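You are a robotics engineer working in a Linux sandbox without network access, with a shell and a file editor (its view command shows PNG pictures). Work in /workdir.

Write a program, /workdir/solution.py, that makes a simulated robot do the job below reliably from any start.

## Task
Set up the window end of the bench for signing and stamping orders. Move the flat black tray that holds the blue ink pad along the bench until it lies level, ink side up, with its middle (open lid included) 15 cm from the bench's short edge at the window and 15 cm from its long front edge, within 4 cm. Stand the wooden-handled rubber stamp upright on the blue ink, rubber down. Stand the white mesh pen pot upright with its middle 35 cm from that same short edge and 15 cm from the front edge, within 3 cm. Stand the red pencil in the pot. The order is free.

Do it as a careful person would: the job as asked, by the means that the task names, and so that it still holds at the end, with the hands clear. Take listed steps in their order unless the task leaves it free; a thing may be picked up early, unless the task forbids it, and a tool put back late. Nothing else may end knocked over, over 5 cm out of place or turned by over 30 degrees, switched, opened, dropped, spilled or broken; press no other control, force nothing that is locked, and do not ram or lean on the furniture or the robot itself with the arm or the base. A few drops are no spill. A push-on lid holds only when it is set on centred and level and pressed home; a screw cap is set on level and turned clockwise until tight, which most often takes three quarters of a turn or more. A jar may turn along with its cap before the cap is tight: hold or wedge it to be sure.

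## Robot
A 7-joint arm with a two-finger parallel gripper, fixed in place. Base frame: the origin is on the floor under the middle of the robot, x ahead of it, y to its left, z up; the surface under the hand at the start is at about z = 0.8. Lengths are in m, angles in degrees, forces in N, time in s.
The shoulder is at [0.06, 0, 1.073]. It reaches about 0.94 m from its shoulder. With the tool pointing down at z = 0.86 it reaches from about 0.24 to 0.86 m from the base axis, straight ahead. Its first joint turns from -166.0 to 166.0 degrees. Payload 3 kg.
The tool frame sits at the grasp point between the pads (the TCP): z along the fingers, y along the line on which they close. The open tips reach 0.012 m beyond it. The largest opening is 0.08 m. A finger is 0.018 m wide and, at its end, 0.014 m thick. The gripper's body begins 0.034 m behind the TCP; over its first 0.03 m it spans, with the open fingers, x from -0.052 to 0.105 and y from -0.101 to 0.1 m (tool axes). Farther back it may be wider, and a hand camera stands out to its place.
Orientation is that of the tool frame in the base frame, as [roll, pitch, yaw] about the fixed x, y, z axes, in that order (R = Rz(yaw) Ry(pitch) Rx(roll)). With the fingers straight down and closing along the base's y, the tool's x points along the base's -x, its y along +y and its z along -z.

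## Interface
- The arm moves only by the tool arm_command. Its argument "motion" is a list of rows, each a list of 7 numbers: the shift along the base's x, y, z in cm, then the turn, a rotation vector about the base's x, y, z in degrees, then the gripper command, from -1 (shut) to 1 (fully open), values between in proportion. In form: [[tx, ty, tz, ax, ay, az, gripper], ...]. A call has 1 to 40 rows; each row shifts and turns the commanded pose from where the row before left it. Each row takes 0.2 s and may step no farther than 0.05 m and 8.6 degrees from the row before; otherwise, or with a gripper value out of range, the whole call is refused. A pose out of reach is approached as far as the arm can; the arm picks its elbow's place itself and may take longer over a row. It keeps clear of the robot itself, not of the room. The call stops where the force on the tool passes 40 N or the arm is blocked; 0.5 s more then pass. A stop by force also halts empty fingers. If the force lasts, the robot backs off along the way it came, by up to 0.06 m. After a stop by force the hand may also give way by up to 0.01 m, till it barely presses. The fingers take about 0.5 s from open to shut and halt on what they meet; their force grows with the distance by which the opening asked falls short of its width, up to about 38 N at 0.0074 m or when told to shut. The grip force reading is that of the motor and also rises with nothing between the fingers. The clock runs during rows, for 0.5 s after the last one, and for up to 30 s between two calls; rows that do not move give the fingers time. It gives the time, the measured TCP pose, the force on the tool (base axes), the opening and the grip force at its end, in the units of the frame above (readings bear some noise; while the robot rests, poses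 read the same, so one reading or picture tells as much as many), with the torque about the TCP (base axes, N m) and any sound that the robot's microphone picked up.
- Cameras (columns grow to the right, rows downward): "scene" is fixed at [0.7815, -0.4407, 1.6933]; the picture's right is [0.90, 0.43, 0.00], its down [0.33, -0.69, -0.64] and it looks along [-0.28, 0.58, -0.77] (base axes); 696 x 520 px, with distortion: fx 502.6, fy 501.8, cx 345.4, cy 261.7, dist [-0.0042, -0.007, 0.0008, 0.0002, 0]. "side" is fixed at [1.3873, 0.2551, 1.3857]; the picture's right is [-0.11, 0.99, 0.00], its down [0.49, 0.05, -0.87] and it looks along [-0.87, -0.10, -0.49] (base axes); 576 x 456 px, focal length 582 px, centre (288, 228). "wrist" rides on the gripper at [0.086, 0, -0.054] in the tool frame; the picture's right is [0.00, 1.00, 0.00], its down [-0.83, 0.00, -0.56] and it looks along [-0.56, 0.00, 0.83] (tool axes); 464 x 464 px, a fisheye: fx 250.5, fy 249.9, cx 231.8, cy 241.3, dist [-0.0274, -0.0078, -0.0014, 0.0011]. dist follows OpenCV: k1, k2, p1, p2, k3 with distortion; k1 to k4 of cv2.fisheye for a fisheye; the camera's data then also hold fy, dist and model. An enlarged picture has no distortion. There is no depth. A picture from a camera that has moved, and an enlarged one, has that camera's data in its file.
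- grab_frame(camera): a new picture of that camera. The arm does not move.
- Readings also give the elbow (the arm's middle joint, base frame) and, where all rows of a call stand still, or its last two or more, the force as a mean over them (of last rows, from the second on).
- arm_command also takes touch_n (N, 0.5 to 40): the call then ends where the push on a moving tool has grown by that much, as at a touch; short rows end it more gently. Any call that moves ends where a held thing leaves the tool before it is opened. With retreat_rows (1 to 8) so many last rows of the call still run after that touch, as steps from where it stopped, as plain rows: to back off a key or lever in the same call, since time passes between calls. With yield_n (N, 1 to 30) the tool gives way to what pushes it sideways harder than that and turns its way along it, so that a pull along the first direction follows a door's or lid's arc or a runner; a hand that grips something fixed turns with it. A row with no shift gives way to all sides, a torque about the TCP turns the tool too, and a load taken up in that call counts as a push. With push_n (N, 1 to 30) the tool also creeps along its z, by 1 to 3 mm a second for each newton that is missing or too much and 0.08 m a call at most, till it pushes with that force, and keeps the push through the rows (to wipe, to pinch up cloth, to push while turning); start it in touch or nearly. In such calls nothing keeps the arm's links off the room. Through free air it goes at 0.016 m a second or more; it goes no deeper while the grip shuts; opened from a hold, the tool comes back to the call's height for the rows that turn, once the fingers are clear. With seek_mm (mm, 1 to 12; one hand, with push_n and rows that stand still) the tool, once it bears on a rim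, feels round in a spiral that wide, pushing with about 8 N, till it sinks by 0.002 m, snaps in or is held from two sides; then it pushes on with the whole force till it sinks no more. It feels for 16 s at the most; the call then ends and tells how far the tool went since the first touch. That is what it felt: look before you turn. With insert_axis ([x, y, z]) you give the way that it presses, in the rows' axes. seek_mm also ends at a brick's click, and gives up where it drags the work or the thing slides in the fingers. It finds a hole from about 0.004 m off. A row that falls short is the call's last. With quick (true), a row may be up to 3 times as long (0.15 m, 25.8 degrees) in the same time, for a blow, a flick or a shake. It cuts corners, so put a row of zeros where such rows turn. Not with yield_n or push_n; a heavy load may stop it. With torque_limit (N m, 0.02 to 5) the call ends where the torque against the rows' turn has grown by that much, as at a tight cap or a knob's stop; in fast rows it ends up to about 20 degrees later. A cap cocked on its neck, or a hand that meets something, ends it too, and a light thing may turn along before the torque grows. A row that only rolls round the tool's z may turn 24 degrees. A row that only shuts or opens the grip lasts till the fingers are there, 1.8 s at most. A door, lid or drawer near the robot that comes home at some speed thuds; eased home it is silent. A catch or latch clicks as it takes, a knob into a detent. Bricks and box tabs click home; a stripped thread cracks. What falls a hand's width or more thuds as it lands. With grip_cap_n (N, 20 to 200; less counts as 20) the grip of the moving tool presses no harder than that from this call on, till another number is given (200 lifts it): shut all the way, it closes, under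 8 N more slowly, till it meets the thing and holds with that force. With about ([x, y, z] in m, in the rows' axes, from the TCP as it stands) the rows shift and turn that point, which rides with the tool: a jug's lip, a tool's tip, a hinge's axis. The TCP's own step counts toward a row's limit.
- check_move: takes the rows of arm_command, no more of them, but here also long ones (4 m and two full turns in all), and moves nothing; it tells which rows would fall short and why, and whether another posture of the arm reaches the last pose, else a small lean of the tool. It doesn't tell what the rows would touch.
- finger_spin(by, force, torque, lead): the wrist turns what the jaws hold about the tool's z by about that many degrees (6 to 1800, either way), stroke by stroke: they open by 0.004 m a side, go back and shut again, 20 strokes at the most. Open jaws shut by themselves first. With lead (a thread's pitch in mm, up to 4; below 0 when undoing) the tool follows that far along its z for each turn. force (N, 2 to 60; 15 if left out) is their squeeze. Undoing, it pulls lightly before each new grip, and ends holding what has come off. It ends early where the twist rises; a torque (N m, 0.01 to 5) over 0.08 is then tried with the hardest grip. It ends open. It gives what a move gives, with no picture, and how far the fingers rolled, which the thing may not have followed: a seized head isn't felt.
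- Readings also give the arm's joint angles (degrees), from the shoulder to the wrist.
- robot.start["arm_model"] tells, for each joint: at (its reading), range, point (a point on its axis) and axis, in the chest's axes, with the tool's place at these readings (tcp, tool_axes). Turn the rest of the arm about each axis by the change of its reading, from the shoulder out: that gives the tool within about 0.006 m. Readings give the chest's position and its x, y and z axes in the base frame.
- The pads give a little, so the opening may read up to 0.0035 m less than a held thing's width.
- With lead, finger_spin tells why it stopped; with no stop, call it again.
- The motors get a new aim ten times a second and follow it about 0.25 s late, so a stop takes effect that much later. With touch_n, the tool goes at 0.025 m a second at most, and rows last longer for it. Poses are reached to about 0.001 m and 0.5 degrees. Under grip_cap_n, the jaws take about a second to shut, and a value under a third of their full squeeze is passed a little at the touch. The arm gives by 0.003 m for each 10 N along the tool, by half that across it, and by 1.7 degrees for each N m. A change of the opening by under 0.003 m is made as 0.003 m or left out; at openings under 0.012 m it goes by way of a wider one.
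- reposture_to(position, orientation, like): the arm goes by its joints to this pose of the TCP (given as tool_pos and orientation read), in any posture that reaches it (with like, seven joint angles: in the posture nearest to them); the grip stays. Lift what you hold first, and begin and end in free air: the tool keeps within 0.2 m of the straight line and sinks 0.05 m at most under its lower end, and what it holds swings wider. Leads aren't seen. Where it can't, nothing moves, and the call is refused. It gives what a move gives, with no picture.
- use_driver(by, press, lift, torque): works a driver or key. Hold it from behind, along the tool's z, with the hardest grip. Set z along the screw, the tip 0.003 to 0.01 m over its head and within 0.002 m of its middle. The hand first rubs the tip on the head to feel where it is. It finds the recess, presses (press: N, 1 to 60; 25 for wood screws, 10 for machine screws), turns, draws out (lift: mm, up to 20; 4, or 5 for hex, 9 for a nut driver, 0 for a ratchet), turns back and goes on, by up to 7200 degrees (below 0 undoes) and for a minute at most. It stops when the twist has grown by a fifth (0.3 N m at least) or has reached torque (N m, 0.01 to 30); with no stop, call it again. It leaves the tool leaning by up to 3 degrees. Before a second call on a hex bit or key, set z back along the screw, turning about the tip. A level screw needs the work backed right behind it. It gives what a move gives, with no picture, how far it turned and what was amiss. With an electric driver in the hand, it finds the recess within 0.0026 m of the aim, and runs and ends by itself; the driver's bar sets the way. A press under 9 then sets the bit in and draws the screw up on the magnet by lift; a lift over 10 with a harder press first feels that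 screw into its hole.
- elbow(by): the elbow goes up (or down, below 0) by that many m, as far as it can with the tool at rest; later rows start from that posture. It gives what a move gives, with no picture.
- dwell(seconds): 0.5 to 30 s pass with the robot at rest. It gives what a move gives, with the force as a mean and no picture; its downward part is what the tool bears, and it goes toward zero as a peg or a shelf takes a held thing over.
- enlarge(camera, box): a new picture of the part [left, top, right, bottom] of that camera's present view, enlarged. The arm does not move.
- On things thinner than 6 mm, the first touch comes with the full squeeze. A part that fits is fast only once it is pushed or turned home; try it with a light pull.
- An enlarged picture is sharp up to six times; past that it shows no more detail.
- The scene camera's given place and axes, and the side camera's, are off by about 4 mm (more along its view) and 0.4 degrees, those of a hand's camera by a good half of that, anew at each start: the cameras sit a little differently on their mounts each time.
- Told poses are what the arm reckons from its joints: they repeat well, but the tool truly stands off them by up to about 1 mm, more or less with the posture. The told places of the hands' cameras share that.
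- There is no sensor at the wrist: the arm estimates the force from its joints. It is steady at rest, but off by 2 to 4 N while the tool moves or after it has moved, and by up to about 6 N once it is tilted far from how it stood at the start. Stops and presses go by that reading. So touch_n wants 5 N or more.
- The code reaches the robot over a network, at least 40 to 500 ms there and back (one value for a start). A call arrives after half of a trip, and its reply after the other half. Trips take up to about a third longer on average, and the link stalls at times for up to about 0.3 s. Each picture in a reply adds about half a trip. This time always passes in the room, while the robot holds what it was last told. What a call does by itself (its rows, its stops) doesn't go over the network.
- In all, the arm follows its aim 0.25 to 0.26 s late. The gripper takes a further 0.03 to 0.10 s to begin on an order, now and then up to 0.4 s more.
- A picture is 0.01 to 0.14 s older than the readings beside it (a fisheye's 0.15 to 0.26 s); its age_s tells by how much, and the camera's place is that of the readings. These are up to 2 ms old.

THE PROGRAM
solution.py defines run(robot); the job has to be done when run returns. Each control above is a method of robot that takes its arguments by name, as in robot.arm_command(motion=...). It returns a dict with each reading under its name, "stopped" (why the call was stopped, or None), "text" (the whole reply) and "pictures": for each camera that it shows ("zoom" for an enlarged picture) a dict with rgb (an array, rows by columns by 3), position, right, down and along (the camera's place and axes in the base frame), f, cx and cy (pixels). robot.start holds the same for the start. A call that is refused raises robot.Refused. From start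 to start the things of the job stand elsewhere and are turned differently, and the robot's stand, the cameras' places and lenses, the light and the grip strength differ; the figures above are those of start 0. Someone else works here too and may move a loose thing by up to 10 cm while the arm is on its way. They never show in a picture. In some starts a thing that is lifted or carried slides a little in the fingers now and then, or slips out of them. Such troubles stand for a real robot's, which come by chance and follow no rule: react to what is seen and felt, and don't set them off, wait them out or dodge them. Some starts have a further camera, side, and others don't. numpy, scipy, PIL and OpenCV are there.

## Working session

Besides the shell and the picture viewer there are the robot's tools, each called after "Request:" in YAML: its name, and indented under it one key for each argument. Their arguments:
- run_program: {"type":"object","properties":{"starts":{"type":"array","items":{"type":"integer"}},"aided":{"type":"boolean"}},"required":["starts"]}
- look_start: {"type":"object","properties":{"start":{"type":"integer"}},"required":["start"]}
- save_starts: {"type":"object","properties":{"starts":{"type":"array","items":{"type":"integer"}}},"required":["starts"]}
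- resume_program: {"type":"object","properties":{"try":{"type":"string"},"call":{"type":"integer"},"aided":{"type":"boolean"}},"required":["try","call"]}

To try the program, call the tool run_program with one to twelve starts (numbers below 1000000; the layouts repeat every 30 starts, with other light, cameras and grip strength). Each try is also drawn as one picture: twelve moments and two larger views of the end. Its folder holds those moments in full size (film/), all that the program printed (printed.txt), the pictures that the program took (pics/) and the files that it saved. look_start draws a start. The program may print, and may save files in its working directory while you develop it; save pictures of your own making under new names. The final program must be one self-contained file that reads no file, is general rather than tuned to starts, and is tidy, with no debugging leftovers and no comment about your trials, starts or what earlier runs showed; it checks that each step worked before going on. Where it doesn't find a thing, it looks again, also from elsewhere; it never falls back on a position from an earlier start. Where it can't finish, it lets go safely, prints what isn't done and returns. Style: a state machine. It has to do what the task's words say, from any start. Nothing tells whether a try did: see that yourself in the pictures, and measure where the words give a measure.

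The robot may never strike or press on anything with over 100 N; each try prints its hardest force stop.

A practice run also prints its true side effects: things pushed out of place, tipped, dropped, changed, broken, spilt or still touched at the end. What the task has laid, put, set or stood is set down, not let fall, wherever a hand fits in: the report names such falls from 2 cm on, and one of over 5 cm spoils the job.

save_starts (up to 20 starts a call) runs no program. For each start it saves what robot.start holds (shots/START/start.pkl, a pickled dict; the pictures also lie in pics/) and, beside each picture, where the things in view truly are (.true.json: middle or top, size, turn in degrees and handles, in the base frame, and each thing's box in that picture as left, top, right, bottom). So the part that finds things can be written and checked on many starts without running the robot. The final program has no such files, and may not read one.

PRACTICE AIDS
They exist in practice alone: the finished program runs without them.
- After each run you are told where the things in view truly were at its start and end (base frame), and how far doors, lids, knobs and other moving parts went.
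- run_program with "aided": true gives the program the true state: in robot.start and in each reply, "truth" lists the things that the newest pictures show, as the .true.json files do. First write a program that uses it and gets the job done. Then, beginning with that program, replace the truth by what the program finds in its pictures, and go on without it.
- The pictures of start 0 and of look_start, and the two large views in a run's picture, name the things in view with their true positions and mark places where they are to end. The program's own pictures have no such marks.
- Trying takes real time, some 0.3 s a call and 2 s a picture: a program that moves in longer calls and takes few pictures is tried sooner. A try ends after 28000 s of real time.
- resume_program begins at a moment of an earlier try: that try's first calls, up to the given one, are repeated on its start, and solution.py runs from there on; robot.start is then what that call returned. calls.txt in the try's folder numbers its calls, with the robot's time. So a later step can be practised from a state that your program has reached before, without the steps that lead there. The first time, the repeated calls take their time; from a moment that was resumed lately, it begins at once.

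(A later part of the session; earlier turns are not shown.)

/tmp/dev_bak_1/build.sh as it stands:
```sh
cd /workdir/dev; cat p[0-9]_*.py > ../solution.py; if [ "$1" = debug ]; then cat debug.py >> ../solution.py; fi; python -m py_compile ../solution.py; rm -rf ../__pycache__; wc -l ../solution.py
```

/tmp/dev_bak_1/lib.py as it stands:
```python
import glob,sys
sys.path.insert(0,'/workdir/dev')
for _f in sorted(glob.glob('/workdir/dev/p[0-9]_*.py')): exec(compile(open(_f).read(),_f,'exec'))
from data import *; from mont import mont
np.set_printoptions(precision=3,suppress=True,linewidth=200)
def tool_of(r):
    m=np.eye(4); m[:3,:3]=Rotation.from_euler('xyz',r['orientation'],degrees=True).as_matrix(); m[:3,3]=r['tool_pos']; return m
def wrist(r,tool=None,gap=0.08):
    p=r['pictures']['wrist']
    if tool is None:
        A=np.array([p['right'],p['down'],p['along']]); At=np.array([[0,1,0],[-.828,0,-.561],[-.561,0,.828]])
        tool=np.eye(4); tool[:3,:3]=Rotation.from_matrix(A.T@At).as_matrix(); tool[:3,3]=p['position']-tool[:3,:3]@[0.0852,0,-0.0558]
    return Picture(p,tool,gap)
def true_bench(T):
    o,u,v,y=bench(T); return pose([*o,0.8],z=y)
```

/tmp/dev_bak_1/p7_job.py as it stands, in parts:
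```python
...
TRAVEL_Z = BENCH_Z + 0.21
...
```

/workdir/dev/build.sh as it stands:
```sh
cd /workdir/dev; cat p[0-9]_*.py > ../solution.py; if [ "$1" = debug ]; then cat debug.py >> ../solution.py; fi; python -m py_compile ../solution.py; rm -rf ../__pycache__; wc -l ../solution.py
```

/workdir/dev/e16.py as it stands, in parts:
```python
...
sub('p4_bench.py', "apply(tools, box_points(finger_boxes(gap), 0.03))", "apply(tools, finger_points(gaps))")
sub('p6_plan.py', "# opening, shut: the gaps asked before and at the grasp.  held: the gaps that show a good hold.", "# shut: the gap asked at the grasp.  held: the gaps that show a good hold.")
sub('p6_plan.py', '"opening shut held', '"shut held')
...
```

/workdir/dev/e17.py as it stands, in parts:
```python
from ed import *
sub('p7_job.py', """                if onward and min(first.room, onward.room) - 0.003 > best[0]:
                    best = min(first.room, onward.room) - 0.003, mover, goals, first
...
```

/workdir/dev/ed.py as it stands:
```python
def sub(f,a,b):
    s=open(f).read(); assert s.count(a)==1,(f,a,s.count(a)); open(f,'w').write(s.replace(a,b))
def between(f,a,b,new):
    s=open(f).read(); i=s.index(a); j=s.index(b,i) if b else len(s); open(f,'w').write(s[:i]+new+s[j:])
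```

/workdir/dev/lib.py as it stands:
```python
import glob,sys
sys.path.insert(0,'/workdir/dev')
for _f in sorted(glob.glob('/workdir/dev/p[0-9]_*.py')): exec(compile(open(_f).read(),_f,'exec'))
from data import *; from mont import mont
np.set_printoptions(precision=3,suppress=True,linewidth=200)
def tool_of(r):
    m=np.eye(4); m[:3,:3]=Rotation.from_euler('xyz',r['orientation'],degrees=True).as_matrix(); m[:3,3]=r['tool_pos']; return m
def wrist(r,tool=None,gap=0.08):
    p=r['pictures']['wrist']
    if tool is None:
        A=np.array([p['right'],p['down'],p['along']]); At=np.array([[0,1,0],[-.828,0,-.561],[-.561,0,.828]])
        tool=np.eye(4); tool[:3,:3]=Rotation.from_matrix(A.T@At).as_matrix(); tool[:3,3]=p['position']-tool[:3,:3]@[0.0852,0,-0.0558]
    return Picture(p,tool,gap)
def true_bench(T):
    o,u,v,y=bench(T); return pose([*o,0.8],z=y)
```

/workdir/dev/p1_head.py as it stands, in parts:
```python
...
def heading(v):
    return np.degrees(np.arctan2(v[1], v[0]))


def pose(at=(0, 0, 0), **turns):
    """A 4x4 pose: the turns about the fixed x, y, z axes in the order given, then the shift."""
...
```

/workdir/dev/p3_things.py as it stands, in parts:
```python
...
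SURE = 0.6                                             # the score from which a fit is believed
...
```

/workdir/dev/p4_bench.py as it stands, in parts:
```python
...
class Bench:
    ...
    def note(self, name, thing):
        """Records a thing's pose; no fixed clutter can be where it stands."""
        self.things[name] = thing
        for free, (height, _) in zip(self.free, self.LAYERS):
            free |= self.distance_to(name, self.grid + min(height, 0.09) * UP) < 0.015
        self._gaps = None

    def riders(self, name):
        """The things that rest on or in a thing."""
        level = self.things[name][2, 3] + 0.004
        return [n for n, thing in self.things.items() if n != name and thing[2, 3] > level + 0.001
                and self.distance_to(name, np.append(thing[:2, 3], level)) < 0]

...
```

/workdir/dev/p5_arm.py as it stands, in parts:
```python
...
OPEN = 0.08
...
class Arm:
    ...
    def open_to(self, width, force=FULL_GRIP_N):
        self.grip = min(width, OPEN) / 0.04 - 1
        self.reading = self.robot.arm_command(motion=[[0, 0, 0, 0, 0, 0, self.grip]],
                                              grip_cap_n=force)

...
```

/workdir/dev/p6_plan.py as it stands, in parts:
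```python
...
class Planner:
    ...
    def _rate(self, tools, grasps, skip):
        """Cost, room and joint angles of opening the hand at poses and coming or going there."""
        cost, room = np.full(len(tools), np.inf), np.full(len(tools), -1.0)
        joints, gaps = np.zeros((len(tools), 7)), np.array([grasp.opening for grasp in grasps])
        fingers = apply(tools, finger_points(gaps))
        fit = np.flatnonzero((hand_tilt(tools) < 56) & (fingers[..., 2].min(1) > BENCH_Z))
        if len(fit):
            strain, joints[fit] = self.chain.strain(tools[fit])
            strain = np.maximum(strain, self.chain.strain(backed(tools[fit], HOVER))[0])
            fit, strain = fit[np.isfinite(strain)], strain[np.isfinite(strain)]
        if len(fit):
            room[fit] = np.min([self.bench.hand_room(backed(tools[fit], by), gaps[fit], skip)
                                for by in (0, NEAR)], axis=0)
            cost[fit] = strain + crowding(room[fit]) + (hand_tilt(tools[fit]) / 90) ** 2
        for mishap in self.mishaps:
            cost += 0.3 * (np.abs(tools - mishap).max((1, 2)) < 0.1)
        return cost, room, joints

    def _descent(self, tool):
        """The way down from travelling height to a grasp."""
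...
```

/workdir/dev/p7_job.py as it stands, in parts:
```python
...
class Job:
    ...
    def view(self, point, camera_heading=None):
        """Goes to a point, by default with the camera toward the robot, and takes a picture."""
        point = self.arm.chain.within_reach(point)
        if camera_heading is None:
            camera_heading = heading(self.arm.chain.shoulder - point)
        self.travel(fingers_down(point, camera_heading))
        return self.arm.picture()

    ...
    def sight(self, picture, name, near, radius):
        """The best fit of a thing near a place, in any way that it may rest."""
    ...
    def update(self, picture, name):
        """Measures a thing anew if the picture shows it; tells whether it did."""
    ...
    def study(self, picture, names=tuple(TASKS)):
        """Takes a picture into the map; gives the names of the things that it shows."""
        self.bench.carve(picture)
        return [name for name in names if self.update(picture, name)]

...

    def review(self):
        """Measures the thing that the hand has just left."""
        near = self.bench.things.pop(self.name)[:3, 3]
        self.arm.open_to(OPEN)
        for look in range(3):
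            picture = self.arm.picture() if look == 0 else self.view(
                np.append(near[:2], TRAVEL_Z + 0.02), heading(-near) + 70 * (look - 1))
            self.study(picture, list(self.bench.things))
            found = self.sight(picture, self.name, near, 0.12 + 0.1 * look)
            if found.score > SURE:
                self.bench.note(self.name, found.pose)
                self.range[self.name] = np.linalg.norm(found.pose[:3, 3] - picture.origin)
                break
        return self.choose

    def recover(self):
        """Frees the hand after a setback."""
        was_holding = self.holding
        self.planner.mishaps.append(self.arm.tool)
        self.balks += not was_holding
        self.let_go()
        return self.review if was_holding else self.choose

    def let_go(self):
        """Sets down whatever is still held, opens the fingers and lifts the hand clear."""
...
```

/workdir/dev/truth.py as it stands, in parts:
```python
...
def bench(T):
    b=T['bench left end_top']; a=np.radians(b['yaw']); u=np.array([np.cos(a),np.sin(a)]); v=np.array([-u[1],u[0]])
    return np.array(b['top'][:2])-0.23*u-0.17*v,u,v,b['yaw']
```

```bash
cd /workdir/dev && cat p2*.py p3*.py
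```

```text
# ---------------------------------------------------------------- pictures

class Picture:
    """One picture with its camera model and maps of how far each pixel is of each paint."""

    def __init__(self, data, tool=None, gap=None):
        self.origin = np.array(data["position"], float)
        self.axes = Rotation.from_matrix([data["right"], data["down"], data["along"]]).as_matrix()
        self.focal = np.array([data["f"], data.get("fy", data["f"])])
        self.centre = np.array([data["cx"], data["cy"]])
        self.dist = np.array(data.get("dist", np.zeros(5)), float)
        self.fisheye = data.get("model") == "fisheye"
        self.on_hand = tool is not None
        rgb = cv2.GaussianBlur(np.asarray(data["rgb"], np.float32), (0, 0), 0.6)
        self.maps = self._paints(rgb)
        self.maps["open"] = np.ones(rgb.shape[:2], np.float32)
        if self.on_hand:
            self.maps["open"] -= self._hidden_by_hand(tool, gap)

    @staticmethod
    def _paints(rgb):
        log = np.log(rgb + 4)
        redness, warmth = log[..., 0] - log[..., 1], log[..., 0] - log[..., 2]
        green, blue = rgb[..., 1], rgb[..., 2]
        wood = (warmth > 0.45) & (redness < 0.6)
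        level = np.median(green[wood]) if wood.any() else np.median(green)
        neutral = ramp(warmth, 0.45, 0.25)
        yellow = (1.25 * green - blue - 0.2 * rgb[..., 0]) / level * ramp(warmth, 0.3, 0.55)
        yellow = cv2.morphologyEx(yellow, cv2.MORPH_CLOSE, np.ones((5, 5)))
        white = neutral * ramp(blue / level, 0.8, 1.8) * ramp(warmth, -0.5, -0.3)
        wood_yellow = np.median(yellow[wood]) if wood.any() else 0.0
        return {
            "log": log,
            "blue": ramp(-warmth, 0.35, 0.75) * ramp((blue - rgb[..., 0]) / level, 0.2, 0.45),
            "red": ramp(redness, 0.45, 0.85),
            "grey": ramp(warmth, 0.55, 0.2),
            "white": cv2.morphologyEx(white, cv2.MORPH_CLOSE, np.ones((5, 5))),
            "tan": ramp(yellow, 0.5 * wood_yellow, wood_yellow + 0.45),
            "bare": np.maximum(ramp(warmth, 0.3, 0.5), ramp(blue / level, 1.1, 0.9))
                    * ramp(warmth, -0.4, -0.2),
        }

    def _hidden_by_hand(self, tool, gap):
        height, width = self.maps["open"].shape
        pixels = np.stack(np.meshgrid(np.arange(0, width, 4), np.arange(0, height, 4)), -1)
        rays = self.rays(pixels + 1.5) @ tool[:3, :3]
        eye = (self.origin - tool[:3, 3]) @ tool[:3, :3]
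        hidden = np.zeros(rays.shape[:2], bool)
        for low, high in HAND_BOXES[:2] + finger_boxes(gap):
            a, b = (np.array(low) - 0.003 - eye) / rays, (np.array(high) + 0.003 - eye) / rays
            hidden |= np.minimum(a, b).max(-1).clip(0) < np.maximum(a, b).min(-1)
        return cv2.resize(np.float32(hidden), (width, height))

    def _fisheye_gain(self, angle):
        return np.polyval([*self.dist[3::-1], 1.0], angle ** 2)

    def rays(self, pixels):
        xy = (pixels - self.centre) / self.focal
        radius = np.linalg.norm(xy, axis=-1, keepdims=True) + 1e-9
        angle = np.arctan(radius)
        if self.fisheye:
            for _ in range(4):
                angle = radius / self._fisheye_gain(angle)
        return np.concatenate([xy / radius * np.sin(angle), np.cos(angle)], -1) @ self.axes

    def project(self, points):
        """Pixel places of points; those out of view come out far off the picture."""
        x, y, z = np.moveaxis((points - self.origin) @ self.axes.T, -1, 0)
        radius, k = np.hypot(x, y) + 1e-9, self.dist
        angle = np.arctan2(radius, z)
        if self.fisheye:
            gain = angle * self._fisheye_gain(angle) / radius
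            a, b = x * gain, y * gain
        else:
            a, b = x / np.maximum(z, 1e-3), y / np.maximum(z, 1e-3)
            r2 = a * a + b * b
            gain = 1 + r2 * (k[0] + r2 * (k[1] + r2 * k[4]))
            a, b = (a * gain + 2 * k[2] * a * b + k[3] * (r2 + 2 * a * a),
                    b * gain + 2 * k[3] * a * b + k[2] * (r2 + 2 * b * b))
        pixels = np.stack([a, b], -1) * self.focal + self.centre
        return np.float32(np.where(angle[..., None] < 1.08, pixels, -100))

    def sample(self, points, *names):
        """The named maps at a 2-D array of points."""
        pixels = self.project(points)
        return [cv2.remap(self.maps[n], pixels, None, cv2.INTER_LINEAR) for n in names]


def level_grid(frame, xs, ys):
    """Points on the x-y plane of a frame, indexed [x, y]."""
    x, y = np.meshgrid(xs, ys, indexing="ij")
    return frame[:3, 3] + x[..., None] * frame[:3, 0] + y[..., None] * frame[:3, 1]


# ---------------------------------------------------------------- the bench's corner

EDGE_STEP = 0.003
MIN_FRONT, MIN_END = 0.075, 0.03                       # the strengths that make an edge believed
CLEAR_FRONT = 0.12                                     # the strength that needs no further view


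def grain_direction(pictures):
    """The direction, modulo 90 degrees, that the straight lines in the wood run in."""
    votes = np.zeros(180)
    span = np.arange(-0.4, 0.4, EDGE_STEP)
    for picture in pictures:
        grid = level_grid(pose([*picture.origin[:2], BENCH_Z]), span, span)
        log, grey, seen = picture.sample(grid, "log", "grey", "open")
        gx, gy = np.gradient(cv2.GaussianBlur(log[..., 0], (0, 0), 1.5))
        tensor = ndimage.gaussian_filter((gx + 1j * gy) ** 2, 4)
        wood = cv2.erode(np.uint8((grey < 0.5) & (seen > 0.9)), np.ones((15, 15))) > 0
        bins = np.round(np.degrees(np.angle(tensor[wood]))).astype(int) % 180
        votes += np.bincount(bins, np.minimum(np.abs(tensor[wood]) ** 0.5, 0.02), 180)
    return np.argmax(ndimage.gaussian_filter1d(votes, 2, mode="wrap")) / 2


def edge_strength(pictures, frame, xs, ys):
    """How strongly an edge along a frame's x shows at bench height in all the pictures.

    Lines on the floor or a wall shift from view to view and so drop out.  Zero means unseen.
    """
    grid = level_grid(frame, xs, ys)
    total, count = np.zeros(grid.shape[:2]), np.zeros(grid.shape[:2])
    for picture in pictures:
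        log, seen = picture.sample(grid, "log", "open")
        log = cv2.blur(log, (1, 11))
        redness = log[..., 0] - log[..., 1]
        step = np.hypot(np.linalg.norm(np.roll(log, 1, 1) - np.roll(log, -1, 1), axis=-1),
                        2.5 * (np.roll(redness, 2, 1) - np.roll(redness, -2, 1)))
        step -= cv2.blur(np.minimum(step, 0.1), (15, 1))
        step = cv2.dilate(step, np.ones((1, 3 if picture.on_hand else 7)))
        distance = np.linalg.norm(grid - picture.origin, axis=-1)
        weight = cv2.erode(seen, np.ones((13, 7)), borderValue=0) > 0.9
        weight = weight * (ramp(distance, 0.9, 0.6) if picture.on_hand else 0.5)
        total += weight * np.log(np.clip(step, 0.01, 0.25))
        count += weight
    return np.exp(total / np.maximum(count, 1e-6)) * ramp(count, 1.0, 2.0)


def find_edge(pictures, frame, along, across, share, weight=np.ones_like):
    """The best line near a frame's x direction, judged by the weakest share of its length.

    Returns its strength, weighted by its place across, and a frame on it.
    """
    xs, ys = np.arange(*along, EDGE_STEP), np.arange(*across, EDGE_STEP)
    strength = edge_strength(pictures, frame, xs, ys) * weight(ys)
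    best = (0.0, frame)
    for slant in np.arange(-3, 3.1, 0.25):
        rows = np.arange(len(xs))
        shift = (rows - rows.mean()) * np.tan(np.radians(slant))
        columns = np.arange(len(ys)) + shift[:, None]
        lines = ndimage.map_coordinates(
            strength, [np.broadcast_to(rows[:, None], columns.shape), columns], order=1)
        weakest = np.sort(lines, axis=0)[:int(share * len(xs))]
        profile = ndimage.gaussian_filter1d(weakest.mean(0), 1)
        if profile.max() > best[0]:
            best = profile.max(), frame @ pose([xs.mean(), ys[profile.argmax()], 0], z=slant)
    return best


def find_front_edge(pictures, place, least):
    """A frame on the front edge, abreast of the robot, with y across the bench; or None."""
    grain = grain_direction([p for p in pictures if p.on_hand])
    found = []
    for turn in range(0, 360, 90):
        frame = pose([0, 0, BENCH_Z], z=grain + turn)
        x, y, _ = apply(np.linalg.inv(frame), place[None])[0]
        if y > 0.3:
            found.append(find_edge(pictures, frame, (x - 0.35, x + 0.35), (0.2, y + 0.03), 0.8))
    strength, edge = max(found, key=lambda f: f[0], default=(0, None))
    if strength < least:
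        return None
    return edge @ pose([np.linalg.inv(edge)[0, 3], 0, 0])


def find_corner(pictures, front):
    """The bench's frame: at its nearer corner, x along the bench, y across it; or None.

    The corner is where a line across the bench begins and the front edge goes no farther.
    """
    found = []
    for side in (1, -1):
        frame = front @ np.diag([side, 1, 1, 1])

        def front_has_ended(outward):
            beyond = edge_strength(pictures, frame, -outward - 0.04,
                                   np.arange(-0.03, 0.031, EDGE_STEP))[:, 8:13].max(1)
            return ramp(ndimage.uniform_filter1d(beyond, 13), 0.09, 0.045) * (beyond > 0)

        strength, end = find_edge(pictures, frame @ pose(z=90), (0.015, 0.24), (0.05, 0.75), 0.7,
                                  front_has_ended)
        found.append((strength, frame @ pose([(np.linalg.inv(frame) @ end)[0, 3], 0, 0])))
    strength, corner = max(found, key=lambda f: f[0])
    return corner if strength > MIN_END else None


def refine_corner(pictures, corner):
    """The bench's frame measured again on pictures taken close to the corner."""
    strength, end = find_edge(pictures, corner @ pose(z=90), (0.015, 0.26), (-0.04, 0.04), 0.6)
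    if strength > MIN_END:
        corner = corner @ pose([(np.linalg.inv(corner) @ end)[0, 3], 0, 0])
    strength, front = find_edge(pictures, corner, (0.02, 0.45), (-0.12, 0.12), 0.8)
    if strength > MIN_FRONT:
        corner = corner @ pose([0, (np.linalg.inv(corner) @ front)[1, 3], 0])
    return corner


# ---------------------------------------------------------------- the four things

INK = np.array([0.0, -0.036, 0.014])                   # the ink's middle in the tray's frame
INK_HALF = np.array([0.048, 0.029])
LID_FLOOR = 0.004
TRAY_BASE = (-0.055, -0.072, 0), (0.055, 0, 0.016)
TRAY_LID = (-0.055, 0, 0), (0.055, 0.072, 0.009)
STAMP_BLOCK = (-0.031, -0.016, 0), (0.031, 0.016, 0.019)
RUBBER = corners((-0.030, -0.014, 0), (0.030, 0.014, 0.004))
KNOB_RADIUS, KNOB_Z = 0.016, 0.062
POT_RADIUS, POT_HEIGHT = 0.041, 0.098
PENCIL_HALF, PENCIL_RADIUS = 0.086, 0.004


def rod(start, end, radius, end_radius=None):
    """A round piece of the pencil, along x."""
    points = np.vstack([ring(radius, start, 8), ring(end_radius or radius, end, 8)])
    return points[:, [2, 0, 1]]


# A way in which a thing can rest on a level top, the point of it at which its paint stands out
# most, and the yaws to try.
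Rest = namedtuple("Rest", "pose mark yaws")
STAMP_LYING = pose((0, 0, KNOB_RADIUS), x=90)

# parts: convex pieces with their paint, the first paint being the one to look for.
# blob, size: the width and the reach of the patch of that paint.  boxes: the room that it takes.
Shape = namedtuple("Shape", "parts blob size rests boxes")
SHAPES = {
    "tray": Shape(
        [("blue", corners((-0.048, -0.065, INK[2]), (0.048, -0.007, INK[2]))),
         ("grey", corners(*TRAY_BASE)), ("grey", corners(*TRAY_LID))],
        0.022, 0.125, [Rest(pose(), INK, range(0, 360, 15))], [TRAY_BASE, TRAY_LID]),
    "stamp": Shape(
        [("tan", corners((-0.030, -0.014, 0.004), (0.030, 0.014, 0.018))),
         ("tan", np.vstack([ring(0.011, 0.018), ring(0.0075, 0.033)])),
         ("tan", np.vstack([ring(0.0075, 0.033), ring(0.012, 0.051)])),
         ("tan", ball(KNOB_RADIUS, KNOB_Z))],
        0.011, 0.05,
        [Rest(pose(), 0.03 * UP, range(0, 180, 15)),
         *(Rest(STAMP_LYING, z * UP, range(0, 360, 15)) for z in (0.014, 0.055))],
        [STAMP_BLOCK, ((-0.014, -0.014, 0), (0.014, 0.014, KNOB_Z + KNOB_RADIUS))]),
    "pot": Shape(
        [("white", np.vstack([ring(POT_RADIUS, 0, 32), ring(POT_RADIUS, POT_HEIGHT, 32)]))],
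        0.022, 0.07, [Rest(pose(), POT_HEIGHT / 2 * UP, [0])],
        [((-x, -y, 0), (x, y, POT_HEIGHT)) for x, y in ring(POT_RADIUS, 0, 16)[1:4, :2]]),
    "pencil": Shape(
        [("red", rod(-0.063, 0.073, 0.0037)), ("white", rod(-0.075, -0.063, 0.0032)),
         (None, rod(-PENCIL_HALF, -0.075, 0.003)), (None, rod(0.073, PENCIL_HALF, 0.0037, 0.001))],
        0.03, 0.095,
        [Rest(pose(PENCIL_RADIUS * UP), np.array([0.005, 0, 0]), range(0, 360, 6))],
        [((-PENCIL_HALF, -0.004, -0.004), (PENCIL_HALF, 0.004, 0.004))]),
}
Sighting = namedtuple("Sighting", "score pose")
SURE = 0.6                                             # the score from which a fit is believed
LIKELY = 0.5                                           # enough where the thing is known to be
BETTER = 0.07                                          # the lead by which a fit ousts another
FAINT_RED = 0.1, 0.3                                   # thin shadows on the wood are no redder
THROUGH_MESH = 0.72                                    # the share of its score left in the pot


def anchor_of(name, thing):
    """The middle of a thing's painted part."""
    return apply(thing, SHAPES[name].rests[0].mark[None])[0]


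def turned_round(name, thing):
    """The pose turned end for end with its paint left in place, which looks much the same."""
    other = spun(thing, 180)
    return shifted(other, anchor_of(name, thing) - anchor_of(name, other))


def moved(name, before, after):
    """How far a thing has gone between two poses; a turn that it doesn't show counts as none."""
    a, b = [apply(p, box_points(SHAPES[name].boxes, 0.01)) for p in (before, after)]
    if name == "pot":
        return np.linalg.norm(a.mean(0) - b.mean(0)) + POT_HEIGHT / 2 * np.linalg.norm(
            before[:3, 2] - after[:3, 2])
    return spatial.cKDTree(a).query(b)[0].max() if name != "tray" else np.linalg.norm(
        a - b, axis=1).max()


def aligned(name, thing, like):
    """Of the poses in which a thing takes the same room, the one most like another pose."""
    if name == "pot":
        return shifted(like, thing[:3, 3] - like[:3, 3])
    return thing @ pose(z=180) if name != "tray" and thing[:3, 0] @ like[:3, 0] < 0 else thing


def over_ink_half(tray, point):
    return box_distance(apply(np.linalg.inv(tray), point[None])[0] * [1, 1, 0], *TRAY_BASE) <= 0


class Closeup:
    """A small undistorted part of a picture, against which poses of one thing are scored."""

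    def __init__(self, picture, shape, centre, most_pixels=128):
        self.shape, self.origin = shape, picture.origin
        distance = np.linalg.norm(centre - picture.origin)
        along = (centre - picture.origin) / distance
        right = unit(np.cross(picture.axes[1], along))
        self.axes = np.array([right, np.cross(along, right), along])
        half = (shape.size + 0.025) / distance
        self.size = int(np.clip(2 * half * picture.focal[0], 32, most_pixels))
        self.focal = self.size / (2 * half)
        span = (np.arange(2 * self.size) + 0.5) / (2 * self.focal) - half
        x, y = np.meshgrid(span, span)
        points = self.origin + np.dstack([x, y, np.ones_like(x)]) @ self.axes
        paints = list(dict.fromkeys(paint for paint, _ in shape.parts if paint))
        log, self.open, *maps = [cv2.resize(m, (self.size,) * 2, interpolation=cv2.INTER_AREA)
                                 for m in picture.sample(points, "log", "open", *paints)]
        self.open = cv2.erode(self.open, np.ones((5, 5)))
        self.paints = dict(zip(paints, maps))
        self.margin = max(2, round(0.008 / distance * self.focal))
        self.counted = dict.fromkeys(paints, self.open)
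        if "blue" in paints:
            # Wood in front of the ink and gaps within it may be the stamp, so they don't count.
            gaps = cv2.morphologyEx(self.paints["blue"], cv2.MORPH_BLACKHAT,
                                    np.ones((6 * self.margin + 1,) * 2))
            self.counted["blue"] = self.open * self.paints["grey"] * (1 - gaps)
        gx, gy = self._slopes(log)
        self.edges = ((gx + 1j * gy) ** 2).sum(-1) / ((gx * gx + gy * gy).sum(-1) + 0.02 ** 2)

    @staticmethod
    def _slopes(image):
        return [cv2.Sobel(image, cv2.CV_32F, dx, 1 - dx, scale=1 / 8) for dx in (1, 0)]

    def _fill(self, mask, points, value):
        local = (points - self.origin) @ self.axes.T
        pixels = local[:, :2] / np.maximum(local[:, 2:], 0.01) * self.focal + self.size / 2
        cv2.fillConvexPoly(mask, cv2.convexHull(np.int32((3 * pixels - 0.5) * 16)), value, shift=4)

    def _draw(self, thing):
        masks = {}
        for paint, points in self.shape.parts:
            mask = masks.setdefault(paint, np.zeros((3 * self.size,) * 2, np.uint8))
            self._fill(mask, apply(thing, points), 255)
        if "tan" in masks and (self.origin - thing[:3, 3]) @ thing[:3, 2] < 0:
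            self._fill(masks["tan"], apply(thing, RUBBER), 0)
        return {paint: np.float32(cv2.resize(mask, (self.size,) * 2, interpolation=cv2.INTER_AREA))
                / 255 for paint, mask in masks.items()}

    def redness(self, thing):
        """How red the picture is within the outline of the red parts."""
        mask = self._draw(thing)["red"] * self.open
        return (mask * self.paints["red"]).sum() / (mask.sum() + 1e-6)

    def score(self, thing):
        """How well the paint fills the outline and edges follow it, if enough of it is in view."""
        masks = self._draw(thing)
        fills, weights = [], []
        for paint, seen in self.paints.items():
            mask = masks[paint]
            band = np.minimum(8 * cv2.blur(mask, (2 * self.margin + 1,) * 2), 1)
            band *= self.counted[paint]
            band /= band.sum() + 1e-6
            a, b = mask - (mask * band).sum(), seen - (seen * band).sum()
            spread = ((a * a * band).sum() + 1e-6) * ((b * b * band).sum() + 0.04 ** 2)
            fills.append((a * b * band).sum() / np.sqrt(spread))
            weights.append(0.25 if weights else 1.0)
        gx, gy = self._slopes(cv2.GaussianBlur(sum(masks.values()), (3, 3), 0))
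        on = (gx != 0) | (gy != 0)
        slope = gx[on] + 1j * gy[on]
        length, in_view = np.abs(slope), self.open[on]
        follow = (self.edges[on] * slope.conj() ** 2).real / length
        shown = (length * in_view).sum() + 1e-6
        fit = (np.average(fills, weights=weights) + 2 * (follow * in_view).sum() / shown) / 3
        return fit * ramp(shown / (length.sum() + 1e-6), 0.3, 0.8)


def refine(score, place, steps, tries=120):
    """The best pose among place(change), searched from no change with the given first steps."""
    simplex = np.vstack([np.zeros(len(steps)), np.eye(len(steps))])
    result = optimize.minimize(lambda x: -score(place(x * steps)), simplex[0], method="Nelder-Mead",
                               options=dict(initial_simplex=simplex, xatol=0.05, fatol=0.002,
                                            maxfev=tries))
    return Sighting(-result.fun, place(result.x * steps))


def blobs(picture, shape, z, near, radius, count):
    """The places at a height where a thing's paint stands out most."""
    step = 0.004
    span = np.arange(-radius - 0.13, radius + 0.13, step)
    grid = level_grid(pose([near[0], near[1], z]), span, span)
    paint, seen = picture.sample(grid, shape.parts[0][0], "open")
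    inner = cv2.GaussianBlur(paint * seen, (0, 0), shape.blob / step)
    paint = cv2.blur(paint, (3, 3))
    around = []
    for shift in np.round(ring(shape.size / step, 0, 16)[:, :2]).astype(int):
        there, known = [np.roll(m, shift, (0, 1)) for m in (paint, seen)]
        around.append(np.where(known > 0.9, there, inner))
    contrast = cv2.GaussianBlur(inner - np.sort(around, axis=0)[4:12].mean(0), (0, 0), 2)
    peaks = (contrast >= cv2.dilate(contrast, np.ones((11, 11)))) & (contrast > 0.015)
    peaks &= np.linalg.norm(grid[..., :2] - near[:2], axis=-1) < radius
    return grid[peaks][np.argsort(-contrast[peaks])[:count]]


def settle(picture, name, thing):
    """The best fit near a pose, moving it only in the level plane."""
    def place(change):
        return shifted(spun(thing, (name != "pot") * change[2]), [*change[:2], 0])

    closeup = Closeup(picture, SHAPES[name], anchor_of(name, thing))
    score, thing = refine(closeup.score, place, np.array([0.004, 0.004, 3]))
    if name == "pencil":
        score *= ramp(closeup.redness(thing), *FAINT_RED)
    return Sighting(score, thing)


def sightings(picture, name, near, radius, floor=BENCH_Z, count=4):
    """The poses of a thing, resting on a floor near a place, that fit a picture best."""
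    shape, found = SHAPES[name], []
    for rest in shape.rests:
        mark = apply(rest.pose, rest.mark[None])[0]
        for centre in blobs(picture, shape, floor + mark[2], near, radius, count):
            thing = max((pose(centre, z=yaw) @ shifted(rest.pose, -mark) for yaw in rest.yaws),
                        key=Closeup(picture, shape, centre).score)
            found.append(settle(picture, name, thing))
    return found


def pencil_in_pot(pot, azimuth, lean, end, foot):
    """The pencil with one end on the pot's floor, so far off its middle, leaning the other way."""
    return (pose(pot[:3, 3], z=azimuth) @ pose((foot, 0, 0.006), y=90 - lean)
            @ pose((-PENCIL_HALF, 0, 0), z=90 - 90 * end))


def sight_pencil_in_pot(picture, pot):
    closeup = Closeup(picture, SHAPES["pencil"], pot[:3, 3] + 0.075 * UP, 160)
    azimuth, end = max(itertools.product(range(0, 360, 6), (1, -1)), key=lambda c: closeup.score(
        pencil_in_pot(pot, c[0], 35, c[1], 0.033)))

    def place(change):
        aside = pose((0, np.clip(change[3], -0.015, 0.015), 0))
        return pencil_in_pot(pot, azimuth + change[0], np.clip(35 + change[1], 5, 42), end,
                             np.clip(0.033 + change[2], -0.03, 0.04)) @ aside

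    found = refine(closeup.score, place, np.array([3, 3, 0.003, 0.002]))
    return found._replace(score=found.score / THROUGH_MESH)


def red_end(picture, tool):
    """How far round the camera sees the held pencil's red go, as an angle from the tool's z."""
    angles = np.arange(-40, 25, 0.25)
    out, aside = np.meshgrid(np.radians(angles), np.linspace(-0.04, 0.04, 9), indexing="ij")
    rays = np.dstack([np.sin(out), aside, np.cos(out)]) @ tool[:3, :3].T
    red, seen = picture.sample(picture.origin + rays, "red", "open")
    return angles[np.argmax(np.cumsum((red.max(1) - 0.5) * (seen.min(1) > 0.9)))]


def swung_hold(hold, eye, before, after):
    """The hold on a pencil that has swung about the grip, its red end seen at two angles.

    The work is done in the plane in which it swings, in the tool's (z, x).
    """
    middle, axis = np.linalg.inv(hold)[[2, 0]][:, [3, 0]].T
    axis, eye = axis * np.sign(axis[1]), eye[[2, 0]]
    pinch = middle - axis * middle[1] / axis[1]
    before, after = pose(z=before)[:2, 0], pose(z=after)[:2, 0]
    length = np.linalg.solve(np.column_stack([axis, -before]), eye - pinch)[0]
    nearest = eye + after * ((pinch - eye) @ after) - pinch
    now = nearest + after * np.sqrt(max(length ** 2 - nearest @ nearest, 0))
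    pivot = pose((pinch[1], 0, pinch[0]))
    return hold @ pivot @ pose(y=heading(axis) - heading(now)) @ np.linalg.inv(pivot)
```

```bash
cd /workdir/dev && cat ed.py; cat t51.py; cat t52.py; cat res.py; cat debug.py | head -80; ls /workdir /workdir/runs 2>/dev/null | head -60
```

```text
def sub(f,a,b):
    s=open(f).read(); assert s.count(a)==1,(f,a,s.count(a)); open(f,'w').write(s.replace(a,b))
def between(f,a,b,new):
    s=open(f).read(); i=s.index(a); j=s.index(b,i) if b else len(s); open(f,'w').write(s[:i]+new+s[j:])
# offline planning loop with a randomly fallen stamp / pencil
import sys,os; os.environ['OMP_NUM_THREADS']='1'; os.environ['OPENBLAS_NUM_THREADS']='1'
from runlog import *
import builtins,time,multiprocessing as mp
print=builtins.print
class R: pass
start=pickle.load(open(sorted(glob.glob('/workdir/shots/*/start.pkl'))[0],'rb'))
tags=[os.path.basename(d) for d in sorted(glob.glob('/workdir/runs/02[678]_*'))]
def setup(tag):
    D,L=load(tag); r=R(); r.start=start; j=Job(r); b=j.bench=Bench(D['frame'],()); b.free=np.unpackbits(D['free'])[:b.free.size].reshape(b.free.shape)>0
    j.planner=Planner(b,j.arm.chain); first=[e for e in L if e['state']=='inspect'][0]['things']
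    j.study=lambda *a:[]; j.view_bench=lambda *a:None
    return j,b,dict(first),dict(D['things'])
def loop(j,b):
    out=[]
    for _ in range(12):
        s=j.choose()
        if s.__name__!='inspect': return out,s.__name__=='check' and all(map(j.in_place,TASKS))
        want=j.name
        try: j.make_plan()
        except Setback as e: out.append(f'X{want}'); j.tries[want]+=4; continue
        out.append(f'{j.name}{"" if j.plan.route is not None else "R"}:{j.plan.room*1000:.0f}/{j.plan.cost:.1f}'); b.shift(j.name,j.plan.goal.pose); j.tries[j.name]+=1
    return out,False
def one(a):
    mode,k=a; rng=np.random.default_rng(k); tag=tags[k%len(tags)]; j,b,first,last=setup(tag); t0=time.process_time()
    if len(first)<4: return None
    b.things=dict(first); where=None
    if mode!='plain':
        if mode=='pencil': b.things=dict(last)
        elif rng.random()<.6: b.things['tray']=last['tray']
        for _ in range(200):
            u=rng.random(); tgt=b.things['tray' if mode=='stamp' else 'pot']
            p=first[mode][:3,3]*u+tgt[:3,3]*(1-u)+np.append(rng.normal(0,.035,2),0); p[2]=BENCH_Z
            th=pose(p,z=rng.uniform(0,360))@(STAMP_LYING if mode=='stamp' else SHAPES['pencil'].rests[0].pose); b.things[mode]=th
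            pts=apply(th,box_points(SHAPES[mode].boxes,.02))
            if b.room(pts,(mode,)).min()>0.001 and b.local(pts)[:,1].min()>0: break
        where=b.local(th[:3,3])[:2].round(2).tolist(),round(wrap(heading(th[:3,2 if mode=='stamp' else 0])-heading(b.frame[:3,0])))
    out,ok=loop(j,b); return k,tag,where,ok,out,round(time.process_time()-t0)
if __name__=='__main__':
    mode,n=sys.argv[1],int(sys.argv[2])
    with mp.Pool(int(os.popen('nproc').read())) as P: res=[r for r in P.map(one,[(mode,k) for k in range(n)],1) if r]
    from collections import Counter
    print(mode,'ok',sum(r[3] for r in res),'of',len(res),'moves',sorted(Counter(len(r[4]) for r in res).items()),'cpu max',max(r[5] for r in res))
    for r in res:
        rooms=[int(o.split(':')[1].split('/')[0]) for o in r[4] if ':' in o]; costs=[float(o.split('/')[1]) for o in r[4] if ':' in o]
        if not r[3] or min(rooms,default=0)<5 or max(costs,default=0)>2.6 or len(r[4])>{'stamp':7,'pencil':2,'plain':5}[mode]: print(*r)
import t51,sys
from t51 import *
ims=[]
def lp(j,b):
    name=MODE
    tools=b.things[name]@np.array([g.pick for g in GRASPS[name]]); c,r,q=j.planner._rate(tools,GRASPS[name],(name,))
    for i in np.argsort(c)[:4]: print('  pick',GRASPS[name][i].opening,round(c[i],2),round(r[i],4),hand_tilt(tools[i]).round(),q[i].round())
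    j.name=name
    for m,g,p,l in j.easing_moves(-1): print('  ',m,p and (round(p.cost,2),round(p.room,4),b.local(p.goal.pose[:3,3]).round(2)))
    im=np.dstack([b.free[0]*255,b.free[1]*255,b.free[1]*255]).astype(np.uint8).transpose(1,0,2)[::-1]
    im=cv2.resize(im,None,fx=3,fy=3,interpolation=0)
    for n,t in b.things.items():
        for x,y in b.local(apply(t,box_points(SHAPES[n].boxes,.01)))[:,:2]: cv2.circle(im,(int((x+.1)/.005*3),int(im.shape[0]-(y+.1)/.005*3)),1,(0,0,255) if n==name else (0,160,0),-1)
    ims.append(im[100:,:760]); return [],True
t51.loop=lp; MODE=sys.argv[1]
for k in sys.argv[2:]: print(one((MODE,int(k))))
cv2.imwrite('/workdir/m1.png',np.vstack(ims))
import sys,glob,re,os
for run in sorted(glob.glob(f'/workdir/runs/{sys.argv[1]}_*'),key=lambda d:int(d.split('start')[1])):
    f=run+'/dbg.txt'
    if not os.path.exists(f): print(run,open(run+'/printed.txt').read()[-600:]); continue
    print('==',os.path.basename(run)); L=open(f).read().split('\n'); last=''
    for l in L:
        if re.match(r'\d+ \w+ ',l): last=l.split()[0]
        m=re.search(r'nominal err (\[.*\])',l)
        if re.match(r'[a-z_]+ \(',l) or 'sound' in l or (m and max(map(abs,eval(m.group(1))))>5) or (len(sys.argv)>2 and ('plan ' in l and 'make_' not in l or 'edge' in l)) or l.startswith(('Not','END')): print('  ',last,l.strip()[:130])


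import pickle as _pk, time as _tm
_NM={'tray':'ink pad','stamp':'rubber stamp','pot':'pen pot','pencil':'pencil'}
_LOG=[]; _J={}; _print=print; _TXT=[]
def print(*a):
    t=' '.join(map(str,a)); _TXT.append(t)
    if t.startswith(('Done','Not done','END')): _print(t)
class _Robot:
    def __init__(s,r): s.r=r; s.start=r.start; s.Refused=r.Refused; s.n=0; s.truth={}; s.keep(r.start,'start')
    def keep(s,x,name):
        for t in x.get('truth',[]) or []:
            if 'centre' in t: s.truth[t['name']]=dict(t,n=s.n)
        if x.get('pictures'):
            j=_J.get('job')
            _LOG.append(dict(n=s.n,state=_J.get('state'),name=j and j.name,truth=x.get('truth'),tool=j and j.arm.tool,gap=j and j.arm.gap,cams={c:{k:v for k,v in p.items() if k!='rgb'} for c,p in x['pictures'].items()},
               things=j and j.bench and dict(j.bench.things),frame=j and j.bench and j.bench.frame,grasp=j and j.plan and j.plan.grasp.hold))
    def __getattr__(s,k):
        f=getattr(s.r,k)
        def g(**a):
            s.n+=1; x=f(**a); s.keep(x,k)
            if k=='reposture_to' or x.get('stopped') and 'touch_n' not in a: print('    ',s.n,k,x.get('stopped'),x['joint angles'])
            elif x.get('stopped'): print('    touch',s.n,str(x.get('stopped'))[:150])
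            if x.get('text') and 'sound' in x['text'].lower(): print('    ',s.n,[l for l in x['text'].split('\n') if 'sound' in l.lower()])
            return x
        return g
def _err(name,p):
    r=_J['robot']; t=r.truth.get(_NM[name])
    if not t or t['n']!=r.n: return ''
    c=apply(p,np.array([[0,0,dict(tray=.008,stamp=.039,pot=.049,pencil=0)[name]]]))[0]
    return f" err {np.round((c-t['centre'])*1000).astype(int).tolist()}"
def _wrap():
    fe=globals()['find_edge']
    def f(*a):
        r=fe(*a); print(f'   edge {r[0]:.3f} n{len(a[0])}'); return r
    globals()['find_edge']=f
    sh=Bench.shift
    def g(s,name,p):
        sh(s,name,p)
        if _J['state']=='carry': print(f'   held gap {_J["job"].arm.gap:.4f} nominal{_err(name,p)}')
    Bench.shift=g
    nt=Bench.note
    def h(s,name,p):
        old=s.things.get(name); nt(s,name,p)
        if old is None or moved(name,old,p)>0.008: print(f'   {name} at {s.local(p[:3,3]).round(3).tolist()} tilt {tilt(p):.0f}{_err(name,p)}')
    Bench.note=h
    fs=Job.follow_swing
    def fs2(s,p):
        a=s.red_end; r=fs(s,p)
        if r: print(f'swing (pencil): {a} -> {s.red_end}')
        return r
    Job.follow_swing=fs2
    ft=Arm.feel_to
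    def k(s,e,*a):
        r=ft(s,e,*a); print(f'   feel left {r*1000:.1f} z {s.tool[2,3]:.4f} f {s.reading["wrist_force"]}'); return r
    Arm.feel_to=k
    import functools
    for n in 'find_bench survey choose search inspect make_plan approach rake grasp carry place review recover check finish'.split():
        def w(fn):
            @functools.wraps(fn)
            def m(s):
                _J['state']=fn.__name__; t=_tm.process_time()
                if fn.__name__ not in('choose','carry'): print(f"{_J['robot'].n} {fn.__name__} {s.name} t={s.arm.reading['t']:.0f} j={np.round(s.arm.reading['joint angles']).astype(int).tolist()}")
                r=fn(s)
                if fn.__name__=='make_plan': p=s.plan; print(f'   plan {s.name} cost {p.cost:.2f} room {p.room*1000:.0f} to {s.bench.local(p.goal.pose[:3,3]).round(2).tolist()} tilt {hand_tilt(s.bench.things[s.name]@p.grasp.pick):.0f}/{hand_tilt(p.goal.pose@p.grasp.hold):.0f} n {'RAKE' if p.route is None else len(p.route)} cpu {_tm.process_time()-t:.1f}')
                return r
            return m
        setattr(Job,n,w(getattr(Job,n)))
def run(robot):
    if 'job' not in _J: _wrap()
    _LOG.clear(); _J.clear(); r=_J['robot']=_Robot(robot); j=_J['job']=Job(r)
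    try: j.run()
    finally:
        _pk.dump(dict(log=_LOG,frame=j.bench and j.bench.frame,things=j.bench and j.bench.things,free=j.bench and np.packbits(j.bench.free)),open('log.pkl','wb'))
        print('END t',j.arm.reading['t'],'tries',dict(j.tries),'cpu',round(_tm.process_time()))
        open('dbg.txt','w').write('\n'.join(_TXT)+'\n'); _TXT.clear()
/workdir:
dev
m1.png
pics
runs
shots
solution.py
start0

/workdir/runs:
002_start0
003_start0
004_start0
005_start4
006_start0
006_start1
006_start10
006_start11
006_start12
006_start2
006_start3
006_start5
006_start6
006_start7
006_start8
006_start9
007_start13
007_start14
007_start15
007_start16
007_start17
007_start18
007_start19
007_start34
007_start41
007_start47
007_start62
007_start68
008_start0
009_start0
010_start0
010_start1
010_start2
010_start3
010_start4
010_start5
011_start0
011_start1
011_start10
011_start3
011_start4
011_start6
011_start7
011_start8
012_start3
013_start3
014_start3
015_start13
015_start14
015_start17
```

```bash
cd /workdir/dev && grep -n -i "rake\|pencil at\|recover\|feel left" /workdir/runs/038_start99/dbg.txt | tail -60 | cut -c1-170; cat runlog.py
```

```text
11:   pencil at [0.845, 0.068, 0.004] tilt 0 err [4, -5, 0]
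20:   feel left 5.1 z 0.8161 f [0.7, -0.1, 1.7]
33:   feel left 0.7 z 0.8554 f [0.2, 0.5, 1.3]
35:80 recover stamp t=107 j=[43, 33, 11, 100, -9, 48, -78]
37:   feel left 67.3 z 0.8559 f [-0.2, -0.8, 2.4]
45:   feel left 0.4 z 0.8556 f [0.3, -1.3, 3.3]
50:   feel left 0.7 z 0.8782 f [-0.7, 0.0, 0.8]
52:   feel left 24.2 z 0.8692 f [0.6, 0.5, 2.0]
60:   feel left 0.9 z 0.8844 f [-0.5, 0.2, 3.6]
65:   feel left 0.5 z 0.8918 f [0.5, -1.2, 0.5]
67:   feel left 25.3 z 0.8843 f [0.0, -0.4, -0.6]
76:   feel left 5.6 z 0.8137 f [1.8, -1.5, 2.7]
80:173 recover pencil t=237 j=[-9, 3, 46, 126, 61, 63, -119]
85:   pencil at [0.216, 0.219, 0.004] tilt 0 err [4, -3, 0]
88:   plan pencil cost 1.26 room -1 to [0.23, 0.27, 0.0] tilt 0/0 n RAKE cpu 6.8
91:204 recover pencil t=283 j=[50, 30, 12, 110, -9, 41, 44]
94:   plan pencil cost 1.25 room -1 to [0.23, 0.27, 0.0] tilt 0/0 n RAKE cpu 6.0
97:219 rake pencil t=310 j=[59, 29, 2, 111, -2, 40, -139]
99:   feel left 21.3 z 0.8278 f [-2.6, -0.5, 2.3]
100:rake (pencil): the fingers met something on the way down
101:221 recover pencil t=315 j=[59, 32, 3, 111, -3, 37, -139]
103:   pencil at [0.215, 0.22, 0.004] tilt 0 err [4, -2, 0]
105:   plan pencil cost 1.46 room -0 to [0.23, 0.27, 0.0] tilt 0/0 n RAKE cpu 5.3
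108:235 rake pencil t=343 j=[58, 28, 4, 112, -3, 40, -138]
110:   feel left 21.5 z 0.8280 f [-0.1, 0.4, 5.0]
111:rake (pencil): the fingers met something on the way down
112:237 recover pencil t=348 j=[58, 32, 4, 111, -4, 36, -137]
114:   pencil at [0.215, 0.22, 0.004] tilt 0 err [4, -2, 0]
116:   plan pencil cost 1.46 room -0 to [0.23, 0.27, 0.0] tilt 0/0 n RAKE cpu 5.7
118:251 rake pencil t=373 j=[72, 30, -12, 110, 9, 41, 33]
120:   feel left 21.7 z 0.8282 f [1.0, 0.0, 5.2]
121:rake (pencil): the fingers met something on the way down
122:253 recover pencil t=377 j=[71, 34, -10, 109, 10, 37, 32]
125:   plan pencil cost 1.76 room -0 to [0.23, 0.27, 0.0] tilt 0/0 n RAKE cpu 5.7
127:267 rake pencil t=402 j=[56, 29, 5, 111, -4, 40, -138]
129:   feel left 21.5 z 0.8280 f [-0.2, -0.2, 3.5]
130:rake (pencil): the fingers met something on the way down
131:269 recover pencil t=406 j=[56, 32, 5, 111, -5, 36, -137]
133:   pencil at [0.216, 0.22, 0.004] tilt 0 err [4, -2, 0]
135:   plan pencil cost 1.82 room -1 to [0.23, 0.27, 0.0] tilt 0/0 n RAKE cpu 5.8
137:   pencil at [0.198, 0.231, 0.004] tilt 0 err [0, 18, 0]
139:283 recover pencil t=431 j=[71, 30, -10, 110, 8, 41, 33]
141:   pencil at [0.214, 0.22, 0.004] tilt 0 err [4, -1, 0]
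143:   plan pencil cost 2.06 room -0 to [0.23, 0.27, 0.0] tilt 0/0 n RAKE cpu 5.6
145:   pencil at [0.216, 0.212, 0.004] tilt 0 err [-1, -7, 0]
146:297 rake pencil t=456 j=[54, 29, 8, 111, -5, 40, -137]
148:   feel left 21.2 z 0.8277 f [1.4, -1.8, 3.8]
149:rake (pencil): the fingers met something on the way down
150:299 recover pencil t=461 j=[55, 32, 7, 112, -7, 36, -135]
152:   pencil at [0.215, 0.22, 0.004] tilt 0 err [4, -2, 0]
154:   plan pencil cost 2.06 room -0 to [0.23, 0.27, 0.0] tilt 0/0 n RAKE cpu 5.3
156:313 rake pencil t=485 j=[68, 30, -7, 110, 5, 40, 35]
158:   feel left 21.4 z 0.8279 f [0.5, -1.3, 0.6]
159:rake (pencil): the fingers met something on the way down
160:315 recover pencil t=490 j=[67, 34, -6, 109, 6, 38, 35]
164:324 recover pencil t=507 j=[28, 27, -23, 79, 10, 76, -40]
169:332 recover pencil t=525 j=[-6, 36, 0, 63, 0, 82, -51]
from lib import *
import pickle,os,json
NM={'tray':'ink pad','stamp':'rubber stamp','pot':'pen pot','pencil':'pencil'}
def load(tag):
    run=sorted(glob.glob(f'/workdir/runs/{tag}*'))[0]
    D=pickle.load(open(run+'/log.pkl','rb')); files=sorted(glob.glob(run+'/pics/*.json'),key=lambda f:int(os.path.basename(f).split('_')[0]))
    metas=[(f,json.load(open(f))) for f in files]; out=[]; k=0
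    for e in D['log']:
        for c,p in e['cams'].items():
            if e['n']==0 and os.path.exists(run+f'/pics/000_{c}.json'): f=run+f'/pics/000_{c}.json'
            else:
                while not(metas[k][0].endswith(f'_{c}.json') and '/000_' not in metas[k][0]): k+=1
                f=metas[k][0]; k+=1
            out.append(dict(e,cam=c,data=p,file=f[:-5]+'.png'))
    return D,out
def pic(e):
    d=dict(e['data'],rgb=cv2.imread(e['file'])[:,:,::-1])
    return Picture(d,e['tool'],e['gap']) if e['cam']=='wrist' and e['tool'] is not None else Picture(d)
def truth(e,name):
    for t in e['truth'] or []:
        if t['name']==NM[name]: return t
def draw(e,things=None,crop=None):
    P=pic(e); im=cv2.imread(e['file']); S=2; im=cv2.resize(im,None,fx=S,fy=S,interpolation=cv2.INTER_CUBIC)
    for n,p in (things or []):
        for paint,pts in SHAPES[n].parts:
            px=P.project(apply(p,pts)[None])[0]
            if (px>-50).all(): cv2.polylines(im,[cv2.convexHull(np.int32((px+.5)*S))],True,(0,255,0),1)
    cv2.putText(im,f"{e['n']} {e['state']} {e['name']}",(5,30),0,1,(0,255,255),2); return im
if __name__=='__main__':
    D,L=load(sys.argv[1]); a,b=int(sys.argv[2]),int(sys.argv[3])
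    ims=[draw(e,list((e['things'] or {}).items()) if len(sys.argv)>6 else None) for e in L if a<=e['n']<=b]
    cv2.imwrite('/workdir/m1.png',mont(ims,int(sys.argv[4]),int(sys.argv[5]))); print(len(ims))
```

```bash
cd /workdir/dev && mkdir -p v2 && cp p[0-9]_*.py v2/ && python - <<'E'
from ed import *
sub('p6_plan.py','''        for mishap in self.mishaps:
            cost += 0.3 * (np.abs(tools - mishap).max((1, 2)) < 0.1)
''','''        for mishap in self.mishaps:
            apart = np.abs(tools - mishap).max((1, 2))
            cost += 0.3 * (apart < 0.1)
            room -= 0.004 * (apart < 0.03)
''')
between('p7_job.py','    def review(self):','    def recover(self):','''    def review(self):
        """Measures the thing that the hand has just left and its load; forgets what isn't there."""
        name, things = self.name, self.bench.things
        unseen = self.bench.riders(name)
        near = things.pop(name)[:3, 3]
        self.arm.open_to(OPEN)
        for look in range(3):
            picture = self.arm.picture() if look == 0 else self.view(
                np.append(near[:2], TRAVEL_Z + 0.02), heading(-near) + 70 * (look - 1))
            self.study(picture, [n for n in things if n not in unseen])
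            if name not in things:
                found = self.sight(picture, name, near, 0.12 + 0.1 * look)
                if found.score < SURE:
                    continue
                self.bench.note(name, found.pose)
                self.range[name] = np.linalg.norm(found.pose[:3, 3] - picture.origin)
            unseen = [n for n in unseen if not self.update(picture, n)]
            if not unseen:
                break
        for rider in unseen:
            del things[rider]
        return self.choose

''')
E
sh build.sh debug; grep -n "" /workdir/runs/038_start99/calls.txt | sed -n '170,190p' | cut -c1-150
```

```text
1778 ../solution.py
170:170 234.8 s arm_command
171:171 236.2 s arm_command
172:172 237.2 s arm_command
173:173 238.2 s arm_command
174:174 239.0 s arm_command
175:175 240.1 s dwell
176:176 240.2 s grab_frame
177:177 243.6 s reposture_to
178:178 248.1 s arm_command
179:179 249.2 s dwell
180:180 249.2 s grab_frame
181:181 252.6 s arm_command
182:182 254.1 s reposture_to
183:183 255.2 s dwell
184:184 255.3 s grab_frame
185:185 259.3 s arm_command
186:186 260.4 s dwell
187:187 260.5 s grab_frame
188:188 261.7 s dwell
189:189 261.8 s grab_frame
190:190 263.0 s arm_command
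```

Request:
resume_program:
  try: "038_start99"
  call: 176
  aided: true

```text
start 99: the program ran to its end; ended at 258 s after 14 calls; force stops 0; side effects: none; picture: runs/046_start99/film.png
truly, at the start (base frame, m): ink pad middle [0.531, 0.204, 0.808], turned -67.0 degrees; bench left end top [0.361, 0.488, 0.8], turned -45.0 degrees; rubber stamp middle [0.462, 0.528, 0.839], turned -43.0 degrees; ink pad top [0.498, 0.19, 0.814], turned -67.0 degrees; pen pot middle [0.66, 0.081, 0.849], turned -56.0 degrees; pencil middle [0.723, -0.016, 0.804], turned -150.0 degrees
truly, at the end (base frame, m): ink pad middle [0.294, 0.527, 0.808], turned 45.0 degrees; bench left end top [0.361, 0.488, 0.8], turned -45.0 degrees; rubber stamp middle [0.325, 0.499, 0.853], turned 46.0 degrees; ink pad top [0.32, 0.502, 0.814], turned 45.0 degrees; pen pot middle [0.434, 0.386, 0.849], turned -53.0 degrees; pencil middle [0.666, 0.118, 0.804], turned -95.0 degrees
truly, parts that move: water mist bottle trigger turns from 0 (shut) to 20 (open) degrees: -0 at the start, -0 to -0 on the way, -0 at the end
Not done: the ink tray is not at its place; the stamp is not standing on the ink; the pen pot is not standing at its place; the pencil is not standing in the pot.
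END t 257.4 tries {None: 1} cpu 2
```

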